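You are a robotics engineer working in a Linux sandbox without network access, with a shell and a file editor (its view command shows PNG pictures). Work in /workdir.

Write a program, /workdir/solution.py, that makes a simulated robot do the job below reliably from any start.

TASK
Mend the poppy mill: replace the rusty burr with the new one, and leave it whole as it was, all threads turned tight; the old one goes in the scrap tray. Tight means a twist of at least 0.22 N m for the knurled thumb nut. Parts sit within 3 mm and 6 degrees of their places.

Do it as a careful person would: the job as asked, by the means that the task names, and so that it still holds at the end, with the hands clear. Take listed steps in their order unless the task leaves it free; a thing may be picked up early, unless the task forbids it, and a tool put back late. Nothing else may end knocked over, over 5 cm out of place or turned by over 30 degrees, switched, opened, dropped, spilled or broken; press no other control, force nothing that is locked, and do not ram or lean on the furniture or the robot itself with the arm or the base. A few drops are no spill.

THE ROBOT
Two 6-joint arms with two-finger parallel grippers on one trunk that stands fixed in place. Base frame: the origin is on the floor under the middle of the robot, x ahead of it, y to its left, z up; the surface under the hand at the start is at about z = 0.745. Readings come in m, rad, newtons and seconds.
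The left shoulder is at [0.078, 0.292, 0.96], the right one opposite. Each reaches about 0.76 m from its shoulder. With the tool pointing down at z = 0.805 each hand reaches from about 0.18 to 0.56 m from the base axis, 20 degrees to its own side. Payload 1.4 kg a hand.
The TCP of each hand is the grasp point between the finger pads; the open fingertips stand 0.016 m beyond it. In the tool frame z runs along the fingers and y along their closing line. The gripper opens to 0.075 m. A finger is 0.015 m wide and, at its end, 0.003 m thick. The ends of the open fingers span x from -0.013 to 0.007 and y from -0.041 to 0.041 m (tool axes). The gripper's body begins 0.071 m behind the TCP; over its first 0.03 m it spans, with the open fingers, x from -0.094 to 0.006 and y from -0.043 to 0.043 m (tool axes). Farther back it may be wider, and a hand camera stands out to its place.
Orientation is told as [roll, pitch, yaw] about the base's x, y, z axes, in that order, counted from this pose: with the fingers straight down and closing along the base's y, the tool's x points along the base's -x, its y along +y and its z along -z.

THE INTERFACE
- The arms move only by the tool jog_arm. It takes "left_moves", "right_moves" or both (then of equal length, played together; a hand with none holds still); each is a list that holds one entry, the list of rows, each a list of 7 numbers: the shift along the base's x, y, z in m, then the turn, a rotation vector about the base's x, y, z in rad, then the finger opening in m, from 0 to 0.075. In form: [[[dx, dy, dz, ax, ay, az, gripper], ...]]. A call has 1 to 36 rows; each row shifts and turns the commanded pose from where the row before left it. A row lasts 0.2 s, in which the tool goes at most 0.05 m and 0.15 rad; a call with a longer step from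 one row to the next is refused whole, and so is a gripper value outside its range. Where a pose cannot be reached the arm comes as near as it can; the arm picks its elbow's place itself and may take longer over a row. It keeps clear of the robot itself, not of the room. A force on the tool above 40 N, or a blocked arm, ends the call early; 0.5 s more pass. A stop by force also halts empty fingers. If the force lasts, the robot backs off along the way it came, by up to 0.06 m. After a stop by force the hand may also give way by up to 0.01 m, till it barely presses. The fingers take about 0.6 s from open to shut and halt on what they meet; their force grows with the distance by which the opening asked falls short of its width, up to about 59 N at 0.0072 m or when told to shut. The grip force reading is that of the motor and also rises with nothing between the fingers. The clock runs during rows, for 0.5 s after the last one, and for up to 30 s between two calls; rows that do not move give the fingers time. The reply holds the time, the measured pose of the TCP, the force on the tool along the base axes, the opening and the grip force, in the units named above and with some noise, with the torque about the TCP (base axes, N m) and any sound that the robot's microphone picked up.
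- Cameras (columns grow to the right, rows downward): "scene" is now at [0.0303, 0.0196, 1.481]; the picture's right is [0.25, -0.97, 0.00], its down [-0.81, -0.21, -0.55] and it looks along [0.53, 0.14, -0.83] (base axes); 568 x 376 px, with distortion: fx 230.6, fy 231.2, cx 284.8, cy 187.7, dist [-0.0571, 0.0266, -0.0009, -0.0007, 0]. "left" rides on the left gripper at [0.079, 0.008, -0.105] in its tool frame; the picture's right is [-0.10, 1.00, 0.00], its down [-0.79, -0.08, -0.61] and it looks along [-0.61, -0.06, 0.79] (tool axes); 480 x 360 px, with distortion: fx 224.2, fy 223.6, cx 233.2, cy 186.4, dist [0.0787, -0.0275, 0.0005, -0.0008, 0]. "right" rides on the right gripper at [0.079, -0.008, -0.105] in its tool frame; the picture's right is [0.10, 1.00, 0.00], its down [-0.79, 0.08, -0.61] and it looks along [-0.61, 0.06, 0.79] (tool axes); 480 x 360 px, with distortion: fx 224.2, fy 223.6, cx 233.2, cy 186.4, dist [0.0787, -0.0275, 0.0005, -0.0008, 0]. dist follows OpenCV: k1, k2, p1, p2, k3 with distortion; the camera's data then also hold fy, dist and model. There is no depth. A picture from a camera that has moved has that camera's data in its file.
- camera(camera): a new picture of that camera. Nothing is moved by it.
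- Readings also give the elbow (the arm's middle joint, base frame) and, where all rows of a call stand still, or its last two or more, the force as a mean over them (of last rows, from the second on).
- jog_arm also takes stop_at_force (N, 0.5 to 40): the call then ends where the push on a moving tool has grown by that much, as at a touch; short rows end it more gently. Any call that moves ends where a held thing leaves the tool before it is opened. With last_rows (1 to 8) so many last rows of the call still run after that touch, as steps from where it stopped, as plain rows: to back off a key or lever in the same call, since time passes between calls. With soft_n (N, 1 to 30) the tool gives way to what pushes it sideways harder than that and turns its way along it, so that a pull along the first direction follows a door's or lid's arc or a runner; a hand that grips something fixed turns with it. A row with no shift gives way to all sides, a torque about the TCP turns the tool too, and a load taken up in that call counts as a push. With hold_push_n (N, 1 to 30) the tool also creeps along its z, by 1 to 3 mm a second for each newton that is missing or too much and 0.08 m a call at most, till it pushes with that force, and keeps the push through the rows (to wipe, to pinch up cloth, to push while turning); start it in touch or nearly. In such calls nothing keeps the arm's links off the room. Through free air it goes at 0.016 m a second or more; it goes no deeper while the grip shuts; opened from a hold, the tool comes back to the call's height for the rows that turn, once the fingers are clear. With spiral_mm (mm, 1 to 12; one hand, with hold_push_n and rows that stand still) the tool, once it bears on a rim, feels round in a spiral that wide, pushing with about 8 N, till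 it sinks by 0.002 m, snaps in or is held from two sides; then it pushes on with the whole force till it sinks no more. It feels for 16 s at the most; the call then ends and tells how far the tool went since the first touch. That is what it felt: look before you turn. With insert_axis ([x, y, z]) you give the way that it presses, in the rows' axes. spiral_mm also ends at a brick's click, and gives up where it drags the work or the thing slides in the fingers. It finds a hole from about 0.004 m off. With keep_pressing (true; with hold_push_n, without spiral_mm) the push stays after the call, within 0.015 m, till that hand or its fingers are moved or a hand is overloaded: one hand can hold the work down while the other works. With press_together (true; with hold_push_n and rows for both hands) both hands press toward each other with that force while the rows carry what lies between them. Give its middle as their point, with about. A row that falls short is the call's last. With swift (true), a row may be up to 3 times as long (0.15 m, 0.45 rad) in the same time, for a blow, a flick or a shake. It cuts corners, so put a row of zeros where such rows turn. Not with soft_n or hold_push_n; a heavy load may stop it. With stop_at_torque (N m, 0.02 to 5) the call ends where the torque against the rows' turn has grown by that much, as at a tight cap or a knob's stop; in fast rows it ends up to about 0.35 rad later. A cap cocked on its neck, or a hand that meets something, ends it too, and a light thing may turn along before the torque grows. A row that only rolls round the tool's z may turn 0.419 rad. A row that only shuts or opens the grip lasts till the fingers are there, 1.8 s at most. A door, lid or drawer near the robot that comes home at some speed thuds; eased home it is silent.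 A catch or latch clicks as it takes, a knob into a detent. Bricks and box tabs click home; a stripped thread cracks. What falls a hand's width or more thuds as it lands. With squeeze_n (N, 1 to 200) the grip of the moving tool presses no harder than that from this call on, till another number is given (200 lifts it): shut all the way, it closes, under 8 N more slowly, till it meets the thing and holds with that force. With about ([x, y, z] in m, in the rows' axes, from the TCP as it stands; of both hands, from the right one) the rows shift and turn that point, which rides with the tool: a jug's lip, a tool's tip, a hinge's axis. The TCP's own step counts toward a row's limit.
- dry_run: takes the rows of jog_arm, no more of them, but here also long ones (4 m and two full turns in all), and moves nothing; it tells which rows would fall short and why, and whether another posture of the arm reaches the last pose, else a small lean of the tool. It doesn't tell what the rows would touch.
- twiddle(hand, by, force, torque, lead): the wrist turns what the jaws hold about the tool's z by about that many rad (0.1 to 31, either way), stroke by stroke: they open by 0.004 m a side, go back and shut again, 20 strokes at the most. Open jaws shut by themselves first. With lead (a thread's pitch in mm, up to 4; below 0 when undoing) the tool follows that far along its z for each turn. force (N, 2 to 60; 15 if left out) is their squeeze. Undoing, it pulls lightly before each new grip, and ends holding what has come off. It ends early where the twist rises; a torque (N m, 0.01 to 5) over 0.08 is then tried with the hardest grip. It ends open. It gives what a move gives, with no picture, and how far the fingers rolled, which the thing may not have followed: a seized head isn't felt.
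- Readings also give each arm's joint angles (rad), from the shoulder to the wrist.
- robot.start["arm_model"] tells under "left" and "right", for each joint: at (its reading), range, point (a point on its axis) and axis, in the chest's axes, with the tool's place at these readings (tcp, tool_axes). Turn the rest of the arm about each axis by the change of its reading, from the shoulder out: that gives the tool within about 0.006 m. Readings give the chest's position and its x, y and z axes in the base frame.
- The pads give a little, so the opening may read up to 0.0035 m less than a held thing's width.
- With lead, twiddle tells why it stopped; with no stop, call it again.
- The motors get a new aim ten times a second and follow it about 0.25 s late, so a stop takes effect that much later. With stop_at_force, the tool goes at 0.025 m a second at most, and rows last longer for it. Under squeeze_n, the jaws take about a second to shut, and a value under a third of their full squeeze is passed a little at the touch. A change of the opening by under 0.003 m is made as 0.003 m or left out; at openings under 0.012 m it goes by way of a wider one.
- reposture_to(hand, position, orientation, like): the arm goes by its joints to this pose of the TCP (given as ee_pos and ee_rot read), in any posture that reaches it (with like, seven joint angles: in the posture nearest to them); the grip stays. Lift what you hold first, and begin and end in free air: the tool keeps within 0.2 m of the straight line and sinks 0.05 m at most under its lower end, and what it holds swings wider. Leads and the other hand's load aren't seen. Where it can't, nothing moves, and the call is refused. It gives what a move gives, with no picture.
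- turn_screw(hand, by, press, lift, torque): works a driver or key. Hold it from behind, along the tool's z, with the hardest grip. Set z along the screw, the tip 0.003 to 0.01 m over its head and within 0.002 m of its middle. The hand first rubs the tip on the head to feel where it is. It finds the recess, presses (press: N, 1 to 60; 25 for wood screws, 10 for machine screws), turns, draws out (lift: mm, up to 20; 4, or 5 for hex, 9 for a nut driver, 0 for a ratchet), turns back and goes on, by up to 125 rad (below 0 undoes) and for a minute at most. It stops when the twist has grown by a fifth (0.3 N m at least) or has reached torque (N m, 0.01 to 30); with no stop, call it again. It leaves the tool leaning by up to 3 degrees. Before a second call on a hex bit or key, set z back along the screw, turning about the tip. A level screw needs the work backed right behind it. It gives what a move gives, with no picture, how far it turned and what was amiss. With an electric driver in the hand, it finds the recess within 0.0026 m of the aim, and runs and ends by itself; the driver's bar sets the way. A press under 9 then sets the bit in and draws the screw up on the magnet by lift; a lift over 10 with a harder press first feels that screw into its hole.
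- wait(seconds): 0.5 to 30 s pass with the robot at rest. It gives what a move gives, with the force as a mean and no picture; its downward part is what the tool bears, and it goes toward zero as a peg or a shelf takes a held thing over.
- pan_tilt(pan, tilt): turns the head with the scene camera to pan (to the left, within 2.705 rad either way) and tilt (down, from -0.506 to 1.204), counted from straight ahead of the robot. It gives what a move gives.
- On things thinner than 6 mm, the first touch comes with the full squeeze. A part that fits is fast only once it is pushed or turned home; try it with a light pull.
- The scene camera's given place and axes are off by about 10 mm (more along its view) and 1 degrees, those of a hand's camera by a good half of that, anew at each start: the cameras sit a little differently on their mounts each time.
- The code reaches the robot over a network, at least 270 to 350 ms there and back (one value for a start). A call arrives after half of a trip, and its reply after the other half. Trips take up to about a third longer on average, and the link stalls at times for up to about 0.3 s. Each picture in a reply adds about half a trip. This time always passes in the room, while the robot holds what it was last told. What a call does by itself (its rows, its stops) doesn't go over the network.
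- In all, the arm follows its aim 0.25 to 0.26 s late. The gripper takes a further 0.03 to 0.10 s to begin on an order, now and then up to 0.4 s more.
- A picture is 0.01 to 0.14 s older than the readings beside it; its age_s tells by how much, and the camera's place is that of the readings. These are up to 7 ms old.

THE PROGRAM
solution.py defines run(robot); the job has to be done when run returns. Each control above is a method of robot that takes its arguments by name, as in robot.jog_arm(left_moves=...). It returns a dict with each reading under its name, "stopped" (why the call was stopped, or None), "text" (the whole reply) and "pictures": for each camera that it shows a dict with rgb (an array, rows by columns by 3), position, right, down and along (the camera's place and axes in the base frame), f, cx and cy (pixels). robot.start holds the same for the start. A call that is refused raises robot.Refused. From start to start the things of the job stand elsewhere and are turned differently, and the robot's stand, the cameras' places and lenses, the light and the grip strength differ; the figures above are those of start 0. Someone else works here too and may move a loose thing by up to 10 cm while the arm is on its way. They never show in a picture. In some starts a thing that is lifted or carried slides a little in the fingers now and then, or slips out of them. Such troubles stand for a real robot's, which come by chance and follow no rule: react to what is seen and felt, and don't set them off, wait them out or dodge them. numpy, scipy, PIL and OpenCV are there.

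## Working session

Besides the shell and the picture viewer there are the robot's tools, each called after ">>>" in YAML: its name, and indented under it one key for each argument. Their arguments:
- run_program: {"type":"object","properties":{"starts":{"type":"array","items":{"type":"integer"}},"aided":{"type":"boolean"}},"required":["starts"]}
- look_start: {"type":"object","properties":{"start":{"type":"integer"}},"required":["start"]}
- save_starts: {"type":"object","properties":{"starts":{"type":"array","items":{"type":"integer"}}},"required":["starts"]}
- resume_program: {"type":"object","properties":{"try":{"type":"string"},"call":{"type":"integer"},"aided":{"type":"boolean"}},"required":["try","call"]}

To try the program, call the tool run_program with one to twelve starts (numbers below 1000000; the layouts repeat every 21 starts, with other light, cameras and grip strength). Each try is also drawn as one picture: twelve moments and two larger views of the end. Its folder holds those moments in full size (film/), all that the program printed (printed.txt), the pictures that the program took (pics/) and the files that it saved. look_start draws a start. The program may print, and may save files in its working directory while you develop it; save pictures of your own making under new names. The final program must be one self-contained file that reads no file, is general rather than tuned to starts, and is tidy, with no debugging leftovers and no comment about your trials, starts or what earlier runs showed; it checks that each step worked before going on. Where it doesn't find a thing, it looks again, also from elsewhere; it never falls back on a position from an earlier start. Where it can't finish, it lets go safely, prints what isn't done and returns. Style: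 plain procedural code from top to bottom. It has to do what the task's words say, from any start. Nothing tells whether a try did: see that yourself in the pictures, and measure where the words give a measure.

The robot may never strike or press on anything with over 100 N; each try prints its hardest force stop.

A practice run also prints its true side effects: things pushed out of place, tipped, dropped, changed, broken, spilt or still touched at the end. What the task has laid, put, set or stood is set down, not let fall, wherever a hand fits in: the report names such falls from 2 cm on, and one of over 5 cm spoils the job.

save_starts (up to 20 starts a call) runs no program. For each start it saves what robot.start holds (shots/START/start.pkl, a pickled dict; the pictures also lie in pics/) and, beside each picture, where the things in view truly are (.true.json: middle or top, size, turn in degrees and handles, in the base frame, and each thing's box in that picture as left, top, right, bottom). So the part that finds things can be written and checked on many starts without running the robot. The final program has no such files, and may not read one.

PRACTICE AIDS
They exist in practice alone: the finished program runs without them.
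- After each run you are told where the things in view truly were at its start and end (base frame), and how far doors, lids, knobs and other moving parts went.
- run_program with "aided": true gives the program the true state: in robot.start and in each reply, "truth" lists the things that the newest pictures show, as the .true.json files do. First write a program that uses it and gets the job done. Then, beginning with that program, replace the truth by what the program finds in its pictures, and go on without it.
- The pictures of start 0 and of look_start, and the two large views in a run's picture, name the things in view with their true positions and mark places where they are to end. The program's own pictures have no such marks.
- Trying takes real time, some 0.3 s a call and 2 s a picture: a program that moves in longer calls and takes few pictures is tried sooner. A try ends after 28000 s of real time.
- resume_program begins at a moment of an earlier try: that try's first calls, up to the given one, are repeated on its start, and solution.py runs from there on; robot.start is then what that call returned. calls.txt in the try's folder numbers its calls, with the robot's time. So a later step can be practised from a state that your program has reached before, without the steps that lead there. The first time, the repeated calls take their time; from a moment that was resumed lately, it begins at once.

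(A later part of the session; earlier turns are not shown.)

```bash
cd /workdir && cat mock.py | cut -c1-240
```

```text
"""kinematic mock: planning over layouts"""
import os,sys,dev,pickle,numpy as np,time,traceback
from lay import LAY
from types import SimpleNamespace as NS
def layout(k,rng,jitter):
    T=LAY[k]; g=lambda n,d:(np.array(T[n]['centre'][:2]),np.radians(T[n]['yaw'])) if n in T else (np.array(d),0.)
    L=dict(foot=g('poppy mill foot',0),new=g('new burr',[.53,.35]),tray=g('scrap tray',[.57,-.09]))
    return {n:(p+rng.uniform(-jitter,jitter,2),y+rng.uniform(-jitter,jitter)*10) for n,(p,y) in L.items()}
def mock(k,seed,jitter=.01,verbose=False):
    sol=dev.load(); W=sol.world; rng=np.random.default_rng(seed*100+k); L=layout(k,rng,jitter); out=[]; n=[0]; step=['']; UP=sol.UP
    class R: start=pickle.load(open(f'/workdir/shots/{k}/start.pkl','rb')); Refused=dev.Refused
    sol.set_up(R); bias=np.r_[rng.normal(0,.012,2),0]; true={}
    def note(*a):
        s=step[0]+': '+' '.join(map(str,a))
        if not out or out[-1].split('@')[0]!=s.split('@')[0]: out.append(s)
    def check(arm,p,Rr):
        hand=p+np.r_[sol.BODY,sol.both_fingers(sol.subdivide(np.r_[sol.FINGER,sol.FINGER_ROOT],3)[0],arm.width)]@Rr.T
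        pts=hand
        if arm.part: pts=np.r_[hand,p+(arm.hold_p+np.concatenate([sol.cone_points(m,b) for m,b in sol.cones(arm.part)])@arm.hold_R.T)@Rr.T]
        real=hand-bias
        if (real[real[:,2]<.115,0]<.148).any(): note('stand','@',(p*1000).round())
        if hand[:,2].min()<.0005: note('table','@',(hand[:,2].min()*1000).round(1))
        if W.board is None: return
        for t in W.things:
            if t.place!='table' or np.linalg.norm((t.p-p)[:2])<(.02 if t is not W.foot else .008): continue
            s=sol.mill_shape() if t is W.foot else t
            cyl=np.array([[*(s.p+s.R@m)[:2],max(b[0],b[2]),s.p[2]+b[3]] for m,b in sol.cones(s)]); c=sol.clearance(pts,cyl)
            if c<.002: note('hits',t.name,'@',round(c*1000),(p*1000).round())
        if W.crank_yaw is not None and W.hopper.place=='mill':
            s=sol.mill_shape(); m,b=s.extras[-1]; c=sol.clearance(hand,np.array([[*(s.p+m)[:2],b[0],b[3]]]))
            if c<.002: note('hits knob','@',round(c*1000))
        other=W.right if arm is W.left else W.left; d=np.linalg.norm(other.p-p)
        if d<.25: note('near other hand','@',round(d*1000))
    def drive(arm,path,push=0,free=True,**o):
        n[0]+=1+len(path)*.2+.1
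        if len(path)>35: note('long',len(path))
        for q in path:
            if (q<arm.low-.0).any() or (q>arm.high+.04*(np.arange(6)==2)).any(): note('range','@',q.round(2).tolist())
            for s in(.5,1): p,Rr,_=sol.true_pose(arm,arm.q+s*(q-arm.q)); check(arm,p,Rr)
            sol.set_joints(arm,q); arm.width=arm.part.width if arm.part else (arm.opening or arm.width)
        arm.load=arm.part.weight if arm.part and push<=0 else 0; sol.set_joints(arm,arm.q); arm.command=arm.q; return np.zeros(6)
    def nudge(arm,p,*a,**k): n[0]+=2.5; sol.set_joints(arm,sol.joints_for(arm,p,arm.R,arm.q)[0])
    def fingers(arm,g):
        n[0]+=1.8; arm.opening=min(g,.075); arm.width=arm.opening
        if not g:
            t=min((t for t in W.things[2:] if t.p is not None),key=lambda t:np.linalg.norm(t.p+t.grip*UP-arm.p)); arm.width=t.width
    def head(things):
        for nme,(p,y) in L.items():
            t=getattr(W,nme); true[t.name]=(np.r_[p,.006*(nme=='new')]+bias,y); t.p=true[t.name][0]+np.r_[rng.normal(0,.006,2),0]*(nme!='foot')
        true['hopper']=(None,L['foot'][1]+rng.uniform(-.05,.05))
        for a in(W.left,W.right): a.errors=a.errors+rng.normal(size=33)*sol.ERROR_SPREAD*.6*(np.arange(33)<18); a.errors[18:21]=bias; a.errors[20]=sol.true_pose(a,a.q)[0][2]*0; sol.set_joints(a,a.q)
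    def sight(arm,view,t,reach=0):
        if t is not W.foot: t.p=true[t.name][0]+np.r_[rng.normal(0,.0015,2),0]
        v=NS(focus=np.array([224,224]),centre=np.array([233,186]),dist=np.zeros(5)); sol.place_view(arm,v); uv=sol.pixels(v,t.p[None]+.01*UP)[0]
        if not(10<uv[0]<470 and 10<uv[1]<350): note('not in view',t.name,'@',uv.round())
        return True
    def yaw(view,t,span):
        if t.name in true and t.place!='hand' and t is not W.foot: t.R=sol.turn((sol.yaw_of(t.R)+sol.wrap(true[t.name][1]+rng.normal(0,.02)-sol.yaw_of(t.R),2*np.pi if t.extras else np.pi))*UP)
        return .5
    release=sol.release
    def rel(arm,place,p):
        t=arm.part; release(arm,place,p); true[t.name]=(p+np.r_[rng.normal(0,.003,2),0],sol.yaw_of(t.R)+rng.normal(0,.02))
        if verbose: print('   ',t.name,place,(p*1000).round(),'yaw',round(np.degrees(sol.yaw_of(arm.R))),'rel',round(np.degrees(sol.wrap(sol.yaw_of(arm.R)-sol.bearing(arm,p)))),'lean',round(np.degrees(np.arcsin(arm.R[:,2]@sol.heading(sol.ya
        if place=='table' and step[0].startswith('putting on'): relays.append(t.name[:3])
    def creep(arm,change,way): n[0]+=1.2; drive(arm,[arm.q+change]); return way
    def drop(seat,yaw):
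        a=W.left
        for e in(14,-14,0):
            if sol.joints_for(a,*sol.held_pose(a,W.foot.p+(seat+.014)*UP,yaw+e*sol.DEG))[1]>0 or not e: sol.try_on_pins(seat,yaw+e*sol.DEG)
            else: note('no room for turn',e)
    def look(arm): n[0]+=.6; return NS()
    relays=[]; sol.LOAD_SAG=sol.LOAD_SAG*0
    vars(sol).update(drive=drive,creep=creep,rock=lambda a,p:None,drop_onto_pins=drop,nudge=nudge,set_fingers=fingers,press=lambda a,p:None,find_from_head=head,sight=sight,measure_yaw=yaw,look=look,sight_held=lambda a,v:True,calibrate_camer
        twist=lambda a:.5*(W.nut.p[2]<=W.nut.seat+1e-6))
    ok=True; t0=time.time(); W.body_margin=0.
    if os.environ.get('FLIP'):
        put=sol.put_on
        def put2(part):
            if part is W.nut:
                a=W.left; yaw,lean=sol.mill_attitude(part); sol.fetch(part,yaw,lean); sol.thread_on(part,yaw); step[0]='flip'; sol.roll_over(part); step[0]='nut again'
            put(part)
        sol.put_on=put2
    for f,parts,words in sol.plan():
        step[0]=words
        try: f(*parts)
        except sol.Trouble as e: out.append(f'FAIL {words}: {e} '+' < '.join(x.name for x in traceback.extract_tb(e.__traceback__)[:0:-1])); ok=False; break
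    return ok,f'{k}/{seed} mill {(L["foot"][0]*1000).round()} {"ok" if ok else "FAILED"} t={n[0]:.0f} cpu={time.time()-t0:.0f} relays={relays}'+''.join('\n      '+s for s in out)
if __name__=='__main__':
    if sys.argv[1]=='v': print(mock(int(sys.argv[2]),int(sys.argv[3]),verbose=True)[1])
    else:
        from multiprocessing import Pool
        with Pool(2) as P:
            res=P.starmap(mock,[(k,s) for s in range(int(sys.argv[1]),int(sys.argv[2])) for k in range(20)])
        for ok,t in res:
            if '\n' in t or len(sys.argv)>3: print(t)
        print(sum(ok for ok,_ in res),'of',len(res))
```

```bash
cd /workdir && python - <<'E'
from ed import *
rep('LEAN_FORTH, LEAN_BACK = 43 * DEG, -36 * DEG','LEAN_FORTH, LEAN_BACK = 44 * DEG, -37 * DEG')
rep('''place="table",
                           holder=None, fallen=False)''','''place="table",
                           holder=None)''')
rep('''    if share < max(0.62, fit(clear, altered(upright, p=spot), doubt)[0]):''','''    if share < max(0.62, fit(clear, altered(upright, p=spot), doubt)[0] + 0.06):''')
rep('''def sight_held(arm, view):''','''def shows_bore(view, part):
    """Whether the middle of a part's upper face is much darker than the rest of that face."""
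    middle, rest = (np.median(sample(view.logs, pixels(view, part.p + circle(12) * radius + part.bands[-1, 3] * UP)))
                    for radius in (2 * MM, 6.3 * MM))
    return middle < rest - 0.25


def sight_held(arm, view):''')
func('set_down','''
def lay(arm, place, yaw):
    """Lower the held part until it bears on what is under it, and let go."""
    part, (p, R) = arm.part, held_pose(arm, place, yaw)
    if norm(part.p - place) > 0.02 or norm(turn_of(R @ arm.R.T)) > 0.2:
        travel(arm, p + 0.012 * UP, R)
    go(arm, p - MM * UP, R, step=0.008, push=2.5)
    press(arm, 7)
    release(arm, "table", np.r_[part.p[:2], place[2]])
    go(arm, arm.p + (part.bands[-1, 3] - part.grip + 0.03) * UP, arm.R)


def set_down(arm, place, yaw):
    """Lay the held part down and see that it lies there."""
    part = arm.part
    lay(arm, place, yaw)
    find_on_table(arm, part)
''')
rep('''        reach_down(arm, part.p + part.grip * part.R[:, 2] + rise * boarded * UP, R, 2 * MM if boarded else 5 * MM)
''','''        grip = part.p + part.grip * part.R[:, 2] + rise * boarded * UP
        overshoot = 2 * MM if boarded or abs(choice[1]) > 35 * DEG else 5 * MM
        reach_down(arm, np.r_[grip[:2], max(grip[2], LOWEST_GRIP)], R, overshoot)
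''')
rep('''            world.stack.pop()
            return yaw
    raise Trouble''','''            world.stack.pop()
            return yaw
    if part.holder:
        world.stack.pop().place = "lost"
    raise Trouble''')
func('roll_over','')
rep('''        roll_over(part)
''','''        park(part, part.p)
        tumble(part)
        stand_up(part)
''')
rep('''        if part.p[2] < seat + 0.006 and (part is not world.cap or world.cap_fast):
            return
''','''        if is_home(part, 0.006):
            return
''')
rep('''def slide_home(part, seat):''','''def is_home(part, leeway):
    """Whether a part on the axle has come down to its seat. The cap must also have snapped on."""
    return part.p[2] < loose_seat(part) + leeway and (part is not world.cap or world.cap_fast)


def slide_home(part, seat):''')
rep('''    if part and on_axle(part) and part.p[2] < loose_seat(part) + 0.015:''','''    if part and on_axle(part) and is_home(part, 0.015):''')
func('find_mill','''
def find_mill():
    """Look at the mill afresh, as it may have been moved or turned. Gives a slanted view and one from above."""
    views = []
    for yaw, lean in ((0, 10), (105, -20)):
        gaze(world.left, world.foot.p + 0.05 * UP, yaw * DEG, lean * DEG, 0.22)
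        views.append(find_on_table(world.left, world.foot))
    return views
''')
func('find_on_axle','''
def find_on_axle(view, part):
    """See if a lost part has slid down the axle, onto its seat or onto the tips of the pins there."""
    doubt = np.diag(np.repeat([1.5 * MM, 0.002], 3) ** 2)
    share, height = max((fit(view, altered(part, p=world.foot.p + height * UP, R=np.eye(3), extras=[]), doubt)[0], height)
                        for height in loose_seat(part) + np.array([0, PIN]))
    if share > 0.65:
        part.place, part.p, part.R = "mill", world.foot.p + height * UP, turn(yaw_of(part.R) * UP)
        world.stack.append(part)
''')
rep('''        if (part is world.hopper and sight_tipped(view, reach)) or sight(arm, view, part, reach):''','''        if (len(part.tilts) and sight_tipped(view, part, reach)) or sight(arm, view, part, reach):''')
rep('''def recover():
    """Get back to a known state, with the hands empty and every part found."""''','''def tumble(part):
    """Take a small part that lies the wrong way by its sides, and lay it down with the hand leant over
    the other way. That stands it up if it lay on its side, and lays it on its side if it was upside down."""
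    arm = world.left

    def suitable():
        if is_upright(part):
            return attitudes(arm, part, part.p, sideways(arm, part.p, [LEAN_BACK, LEAN_FORTH]))
        ways = [(0, LEAN_BACK), (np.pi, LEAN_FORTH), (np.pi, LEAN_BACK), (0, LEAN_FORTH)]
        return attitudes(arm, part, part.p, [(yaw_of(part.R) + side, share * lean) for share in (1, 0.5, 0.1) for side, lean in ways])

    if not pick_up(arm, part, suitable) and not pick_up(arm, part, lambda: any_attitude(arm, part)):
        raise Trouble(f"the fallen {part.name} is out of reach")
    lean = LEAN_BACK if arm.R[2, 0] < 0 else LEAN_FORTH
    arm.hold_R = attitude(np.pi * (lean < 0), lean).T
    arm.hold_p = -part.grip * arm.hold_R[:, 2]
    set_joints(arm, arm.q)
    spots = ((spot, yaw) for spot in free_spots(part, part.p) for yaw, _ in sideways(arm, spot, [0])
             if all(any(attitudes(arm, part, spot, [(yaw, limit)])) for limit in (LEAN_BACK, LEAN_FORTH)))
    lay(arm, *first(spots, f"turn the {part.name} over"))


def stand_up(part):
    """Look straight down on a small part, and turn it till it is seen to stand upright."""
    arm = world.left
    for _ in range(8):
        gaze(arm, part.p * [1, 1, 0], 100 * DEG, -22 * DEG, 0.06)
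        view = look(arm)
        if not sight_tipped(view, part, 0.03):
            part.p, part.R = part.p * [1, 1, 0], turn(yaw_of(part.R) * UP)
            if not sight(arm, view, part, 0.03):
                find_fallen(part)
                continue
            if part is not world.cap or not shows_bore(view, part):
                return
        tumble(part)
    raise Trouble(f"the {part.name} cannot be stood up")


def recover(parts):
    """Get back to a known state, with the hands empty and the parts of the step found and upright."""''')
rep('''        view = find_mill()
        for part in world.things:
            if part.place == "lost" and not (norm((part.p - world.foot.p)[:2]) < 0.03 and find_on_axle(view, part)):
                find_fallen(part)
        if world.hopper.R[2, 2] < np.cos(TIPPED / 2):
            stand_hopper_up()
''','''        views = find_mill()
        for part in parts:
            if part.place == "lost" and norm((part.p - world.foot.p)[:2]) < 0.03:
                find_on_axle(views[0], part)
        if world.hopper.place == "mill":
            find_crank(views)
        for part in parts:
            if part.place == "lost":
                find_fallen(part)
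            if part is world.hopper and not is_upright(part):
                stand_hopper_up()
            if part in (world.collar, world.nut, world.cap) and part.place == "table":
                stand_up(part)
''')
rep('                recover()\n','                recover(parts)\n')
E
grep -n "scrap_rusty_burr\|\"lost\"" src/*.py
```

```text
src/a_base.py:342:        part.place = "lost"
src/d_steps.py:63:        thing.place = "lost"
src/d_steps.py:198:        world.stack.pop().place = "lost"
src/d_steps.py:374:def scrap_rusty_burr():
src/d_steps.py:720:            if part.place == "lost" and norm((part.p - world.foot.p)[:2]) < 0.03:
src/d_steps.py:725:            if part.place == "lost":
src/d_steps.py:767:    steps += [(scrap_rusty_burr, [], "putting the rusty burr in the scrap tray")]
```

```bash
cd /workdir && python - <<'E'
from ed import *
rep('''        for part in parts:
            if part.place == "lost" and norm(''','''        for part in world.things:
            if part.place == "lost" and norm(''')
rep('''        for part in parts:
            if part.place == "lost":
                find_fallen(part)
            if part is world.hopper and not is_upright(part):
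                stand_hopper_up()
            if part in (world.collar''','''        for part in world.things:
            if part.place == "lost":
                find_fallen(part)
        if not is_upright(world.hopper):
            stand_hopper_up()
        for part in parts:
            if part in (world.collar''')
rep('''with the hands empty and the parts of the step found and upright."""''','''with the hands empty, every part found, and those of the step upright."""''')
func('sight_tipped','''
def sight_tipped(view, part, reach):
    """Whether a part is seen fallen over, within a reach of where it was. Which end of a part on its side
    is the top cannot be seen, so that end is taken for it which points more the way the top did."""
    clear = only(view, part)
    doubt = np.diag(np.square([5 * MM, 5 * MM, MM, DEG, DEG, 8 * DEG]))

    def fit_resting(shape, yaw, tilt):
        p, R = resting(part, part.p, yaw, tilt)
        score, p, _ = sweep(clear, altered(shape, p=p, R=R), reach)
        share, place, R = fit(clear, altered(shape, p=p, R=R), doubt) if score > 0.5 else (0.0, p, R)
        return share, np.r_[place[:2], p[2]], resting(part, p, yaw_of(R), tilt)[1]

    fits = [fit_resting(part, yaw_of(part.R) + extra * DEG, tilt) for tilt in part.tilts
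            for extra in range(-170, 180, 20) if abs(extra) <= 90 or abs(np.cos(tilt)) > 0.2]
    share, p, R = max(fits, key=lambda result: result[0])
    if share < max(0.62, fit_resting(altered(part, extras=[]), 0.0, 0.0)[0] + 0.06):
        return False
    part.p, part.R, part.doubt = p, R, 5 * MM
    return True
''')
E
cat >> t_tip.py <<'E'
for o in S:
    if o['part'].name=='cap' and o['gaze'][1]<0 and o['truth']['tilt'] in (0,180):
        v=o['view']; v=sol.altered(v,rgb=v.rgb.astype(np.float32),logs=np.log(v.rgb.astype(np.float32)+12))
        part=sol.altered(W.cap,p=true_p(o)*[1,1,0],R=np.eye(3)); part.p=sol.sweep(v,part,.02)[1]; part.p=fit0(v,part,np.diag(np.square([.003,.003,.001,.01,.01,.01])))[1]
        m,r=(np.median(sol.sample(v.logs,sol.pixels(v,part.p+sol.circle(12)*rad+.0155*sol.UP))) for rad in(.002,.0063))
        print(o['run'][-3:],o['truth']['tilt'],'%.2f (%.2f)'%(m-r,r),end='; ')
E
sed -i "s/^for o in S:\n    v=o/&/; s/S=\[o for o in load(sys.argv\[1\]) if o\['truth'\]\]/S=[o for o in load(sys.argv[1]) if o['truth'] and (o['gaze'][1]<0 or len(sys.argv)>2)]/; s/>best\[0\]\[0\]-0.1/>best.get(0,[0])[0]-0.1/; s/max(\[b\[0\] for k,b in best.items() if k\])/max([0]+[b[0] for k,b in best.items() if k])/" t_tip.py; OMP_NUM_THREADS=1 python t_tip.py 'runs/046_*'; echo; grep -l "tilt\|,3[0-9]$" runs/0[2-4]*/log.txt >/dev/null; grep -c "hopper.*true -\?[0-9]*,3[0-9]" runs/0[2-4]*/log.txt | grep -v ":0"
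```

```text
BAD 104 cap -100 true 0 -> True 0:0.86@1 85:0.96@-11 125:0.86@155 [ 4.6 -0.9  1.5] 4.2s
OK  104 cap 100 true 83 -> True 0:0.67@2 85:0.93@-20 125:0.65@155 [5.2 4.3 0.5] 3.3s
OK  104 cap -100 true 83 -> True 0:0.57@-3 85:0.87@-22 125:0.72@-122 [6.3 1.8 0.5] 2.4s
OK  104 cap 100 true 125 -> True 0:0.70@-2 85:0.89@-20 125:1.00@74 [4.2 3.7 0.2] 2.4s
OK  104 cap -100 true 125 -> True 0:0.65@0 85:0.80@-21 125:0.98@74 [4.9 0.5 0.2] 2.4s
OK  t12 cap 100 true 0 -> False 0:0.78@0 85:0.63@11 125:0.70@166  1.5s
OK  t17 cap -100 true 0 -> False 0:0.89@-1 85:0.87@-29 125:0.83@-35  2.3s
OK  rt2 cap -100 true 0 -> False 0:0.85@1 85:0.74@83 125:0.80@-50  2.0s
OK  rt3 cap 100 true 87 -> True 0:0.72@-2 85:1.00@-90 125:0.67@171 [1.4 4.2 0.5] 3.3s
OK  rt3 cap -100 true 87 -> True 0:0.70@-2 85:0.87@-91 125:0.76@96 [ 1.4 -1.1  0.5] 2.2s
OK  rt7 cap -100 true 0 -> False 0:0.89@0 85:0.70@-86 125:0.82@159  2.5s
OK  rt7 cap 100 true 83 -> True 0:0.72@0 85:0.98@-108 125:0.67@73 [-4.6  0.4  0.5] 2.3s
OK  rt7 cap -100 true 83 -> True 0:0.54@2 85:0.91@-108 125:0.80@76 [-2.  -3.   0.5] 3.3s
OK  rt7 cap 100 true 83 -> True 0:0.70@-1 85:0.98@-22 125:0.76@151 [-5.  -0.7  0.5] 2.9s
OK  rt7 cap -100 true 83 -> True 85:0.98@-21 125:0.67@70 [-2.9 -4.2  0.5] 2.1s
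44
rt0 0 0.02 (4.75); rt0 0 0.02 (4.66); 104 0 -0.10 (4.59); 104 0 -0.06 (4.03); t12 0 0.09 (4.58); t12 0 0.30 (4.43); t17 0 0.03 (4.55); t17 0 -0.03 (4.48); rt2 0 0.02 (4.46); rt2 0 0.05 (4.15); rt3 0 0.01 (4.39); rt3 0 0.31 (4.23); rt7 0 0.12 (4.37); rt7 0 -0.16 (4.03); rt9 0 0.06 (4.67); rt9 0 0.02 (4.55); 
runs/033_start6/log.txt:20
runs/037_start3/log.txt:16
runs/040_start3/log.txt:2
```

```bash
cd /workdir && python - <<'E'
s=open('hooks.py').read()
s=s.replace("""    wrap('grasp',""","""    wrap('sight_tipped',lambda o,view,part,reach:(log('tipped',o,'tilt %.0f'%np.degrees(np.arccos(np.clip(part.R[2,2],-1,1))),vs(part)),last.clear()))
    def on_bore(o,view,part):
        m,q=(np.median(sol.sample(view.logs,sol.pixels(view,part.p+sol.circle(12)*rad+.0155*sol.UP))) for rad in(.002,.0063)); log('bore',o,'%.2f (%.2f)'%(m-q,q),vs(part))
    wrap('shows_bore',on_bore)
    wrap('grasp',""",1).replace("'roll_over','stand_up','inspect'","'tumble','stand_up','stand_hopper_up'")
open('hooks.py','w').write(s)
s=open('mock.py').read()
s=s.replace("sol.roll_over(part);","sol.park(part,part.p); sol.tumble(part); sol.gaze(a,part.p*[1,1,0],100*sol.DEG,-22*sol.DEG,.06); part.p,part.R=sol.resting(part,part.p,sol.yaw_of(part.R),np.pi/2); true[part.name]=(part.p,0); sol.tumble(part);")
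open('mock.py','w').write(s)
s=open('exp_cap.py').read()
s=s[:s.index('def main')].replace('39*DEG,-43*DEG','sol.LEAN_FORTH,sol.LEAN_BACK').replace('0.009*UP','0.0105*UP').replace("sol.ahead(arm,part.p,[0])[turn_by:]","(sol.ahead(arm,part.p,[0])*2)[turn_by:]")+'''
def tilt(r,name): return r.truth[name]['tilt']
def main(sol,r):
    import dev
    sol.set_up(r); W=sol.world; res=[]
    for step,parts,_ in sol.plan()[:2]:
        if not sol.attempt(step,parts): return
    k=int(W.foot.p[1]*1e4)%9
    for i in range(2):
        n=r.n
        try:
            lay(sol,r,W.cap,(k+5*i)%13); W.cap.R=sol.turn((sol.yaw_of(W.left.R)+np.pi*i)*sol.UP) if i else sol.turn(k*sol.UP)
            n=r.n; sol.stand_up(W.cap); res.append((tilt(r,'axle cap'),r.n-n))
        except sol.Trouble as e:
            res.append(str(e)); sol.recover([W.cap]); res.append((tilt(r,'axle cap'),r.n-n))
    print(res)
'''
open('exp_cap.py','w').write(s)
E
export OMP_NUM_THREADS=1; time FLIP=1 python mock.py 0 1 | cut -c1-170
```

```text
5/0 mill [510. 140.] ok t=946 cpu=11 relays=['new']
      putting on the hopper: no room for turn 14
8/0 mill [447.  31.] ok t=950 cpu=12 relays=['new']
      flip: hits cap @ 0 [343. 235.  23.]
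10/0 mill [488. 122.] ok t=945 cpu=12 relays=['new']
      putting on the hopper: not in view mill @ [224.   2.]
12/0 mill [435. -25.] ok t=960 cpu=11 relays=['new']
      taking off the nut: not in view mill @ [225.   8.]
      turning the nut tight: not in view mill @ [225.   8.]
16/0 mill [454. 111.] ok t=910 cpu=12 relays=['new', 'hop']
      putting on the hopper: no room for turn 14
      flip: hits cap @ 0 [302. 274.  23.]
20 of 20
real	2m7.415s
user	3m35.751s
sys	0m0.282s
```

```bash
cd /workdir && python - <<'E'
from ed import *
rep('''def is_upright(part):
    return part.R[2, 2] > 0.95
''','''def is_upright(part):
    return part.R[2, 2] > 0.95


def grip_of(part):
    """Where the fingers take a part as it lies on the table."""
    p = part.p + part.grip * part.R[:, 2]
    return np.r_[p[:2], max(p[2], LOWEST_GRIP)]
''')
rep('''    p = place + part.grip * UP
    top = (AXLE_TOP''','''    p = grip_of(part) if place is part.p else place + part.grip * UP
    top = (AXLE_TOP''')
rep('''        grip = part.p + part.grip * part.R[:, 2] + rise * boarded * UP
        overshoot = 2 * MM if boarded or abs(choice[1]) > 35 * DEG else 5 * MM
        reach_down(arm, np.r_[grip[:2], max(grip[2], LOWEST_GRIP)], R, overshoot)
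''','''        reach_down(arm, grip_of(part) + rise * boarded * UP, R, 2 * MM if boarded or abs(choice[1]) > 35 * DEG else 5 * MM)
''')
rep('''        hover = part.p + part.grip * part.R[:, 2] + (part''','''        hover = grip_of(part) + (part''')
E
export OMP_NUM_THREADS=1; FLIP=1 python mock.py v 8 0 | tail -n 3| cut -c1-150; FLIP=1 python mock.py v 16 0 | tail -n 3 | cut -c1-150; cat solution.py
```

```text
    nut mill [463.  40. 136.] yaw 62 rel 95 lean -20 [0.41, 0.84, 1.0, 1.3, 1.25, 1.46]
    cap mill [463.  40. 143.] yaw 62 rel 95 lean -20 [0.41, 0.84, 0.97, 1.33, 1.25, 1.46]
8/0 mill [447.  31.] ok t=945 cpu=12 relays=['new']
    cap mill [450.  94. 143.] yaw 67 rel 95 lean -20 [0.21, 0.72, 1.22, 1.26, 1.25, 1.37]
16/0 mill [454. 111.] ok t=904 cpu=12 relays=['new', 'hop']
      putting on the hopper: no room for turn 14
import sys
sys.path.insert(0,'/workdir')
import dev
import exp_cap
def run(robot):
    dev.run(robot,main=exp_cap.main)
```

```bash
cd /workdir; cat solution.py | head -30; wc -l src/*.py; cat exp_cap.py; cat go.sh; ls runs | tail -5
```

```text
import sys
sys.path.insert(0,'/workdir')
import dev
import exp_cap
def run(robot):
    dev.run(robot,main=exp_cap.main)
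  512 src/a_base.py
  409 src/b_vision.py
  133 src/c_plan.py
  804 src/d_steps.py
 1858 total
import numpy as np, pickle, copy
def snap(sol,r,part,tag,out):
    W=sol.world; arm=W.left; DEG=sol.DEG
    for yaw,lean,h in ((100,-22,0.06),(-100,-22,0.06),(0,5,0.21),(70,5,0.21)):
        try:
            sol.gaze(arm,part.p,yaw*DEG,lean*DEG,h)
        except sol.Trouble as e:
            r.log('gaze fail',yaw,e); continue
        view=sol.look(arm); view=sol.only(view,part)
        t=r.seen.get({'cap':'axle cap','collar':'thrust collar'}[part.name]); m=r.truth['poppy mill foot']
        r.log('snap',tag,yaw,t and (t['centre'],t['yaw'],t['tilt']),part.p*1000)
        out.append(dict(tag=tag,gaze=(yaw,lean,h),view=sol.altered(view,rgb=view.rgb.astype(np.uint8),logs=None),part=sol.altered(part,holder=None),truth=t,mill=m,foot=W.foot.p,n=r.n))
        pickle.dump(out,open('snaps.pkl','wb'))
def take(sol,part):
    arm=sol.world.left
    return sol.pick_up(arm,part,lambda: sol.any_attitude(arm,part))
def lay(sol,r,part,turn_by):
    W=sol.world; arm=W.left; DEG=sol.DEG; UP=sol.UP; att=sol.attitude
    forth,back=sol.LEAN_FORTH,sol.LEAN_BACK
    yaw=sol.first((y for y,_ in (sol.ahead(arm,part.p,[0])*2)[turn_by:] if all(any(sol.attitudes(arm,part,part.p,[(y,l)])) for l in (forth,back))),'lay')
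    grip=part.p+0.0105*UP
    sol.travel(arm,grip+0.04*UP,att(yaw,forth)); sol.find_on_table(arm,part); grip=part.p+0.0105*UP; arm.opening=sol.opening_for(part)
    sol.reach_down(arm,grip,att(yaw,forth),0.002)
    if not sol.grasp(arm,part): raise sol.Trouble('lay grasp')
    sol.go(arm,grip+0.025*UP,arm.R,step=0.015,free=False); sol.go(arm,grip+0.025*UP,att(yaw,back))
    sol.go(arm,np.r_[grip[:2],part.width/2-0.001],att(yaw,back),step=0.008,push=2.5); sol.press(arm,5)
    sol.release(arm,'table',arm.p*[1,1,0]); sol.go(arm,arm.p+0.04*UP,att(yaw,-20*DEG))
    r.log('laid with hand yaw',yaw/DEG)

def tilt(r,name): return r.truth[name]['tilt']
def main(sol,r):
    import dev
    sol.set_up(r); W=sol.world; res=[]
    for step,parts,_ in sol.plan()[:2]:
        if not sol.attempt(step,parts): return
    k=int(W.foot.p[1]*1e4)%9
    for i in range(2):
        n=r.n
        try:
            lay(sol,r,W.cap,(k+5*i)%13); W.cap.R=sol.turn((sol.yaw_of(W.left.R)+np.pi*i)*sol.UP) if i else sol.turn(k*sol.UP)
            n=r.n; sol.stand_up(W.cap); res.append((tilt(r,'axle cap'),r.n-n))
        except sol.Trouble as e:
            res.append(str(e)); sol.recover([W.cap]); res.append((tilt(r,'axle cap'),r.n-n))
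    print(res)
#!/bin/bash
# go.sh 'arguments of dev.run'
printf "import sys\nsys.path.insert(0,'/workdir')\nimport dev\n$2\ndef run(robot):\n    dev.run(robot,$1)\n" > /workdir/solution.py
046_start17
046_start2
046_start3
046_start7
046_start9
```

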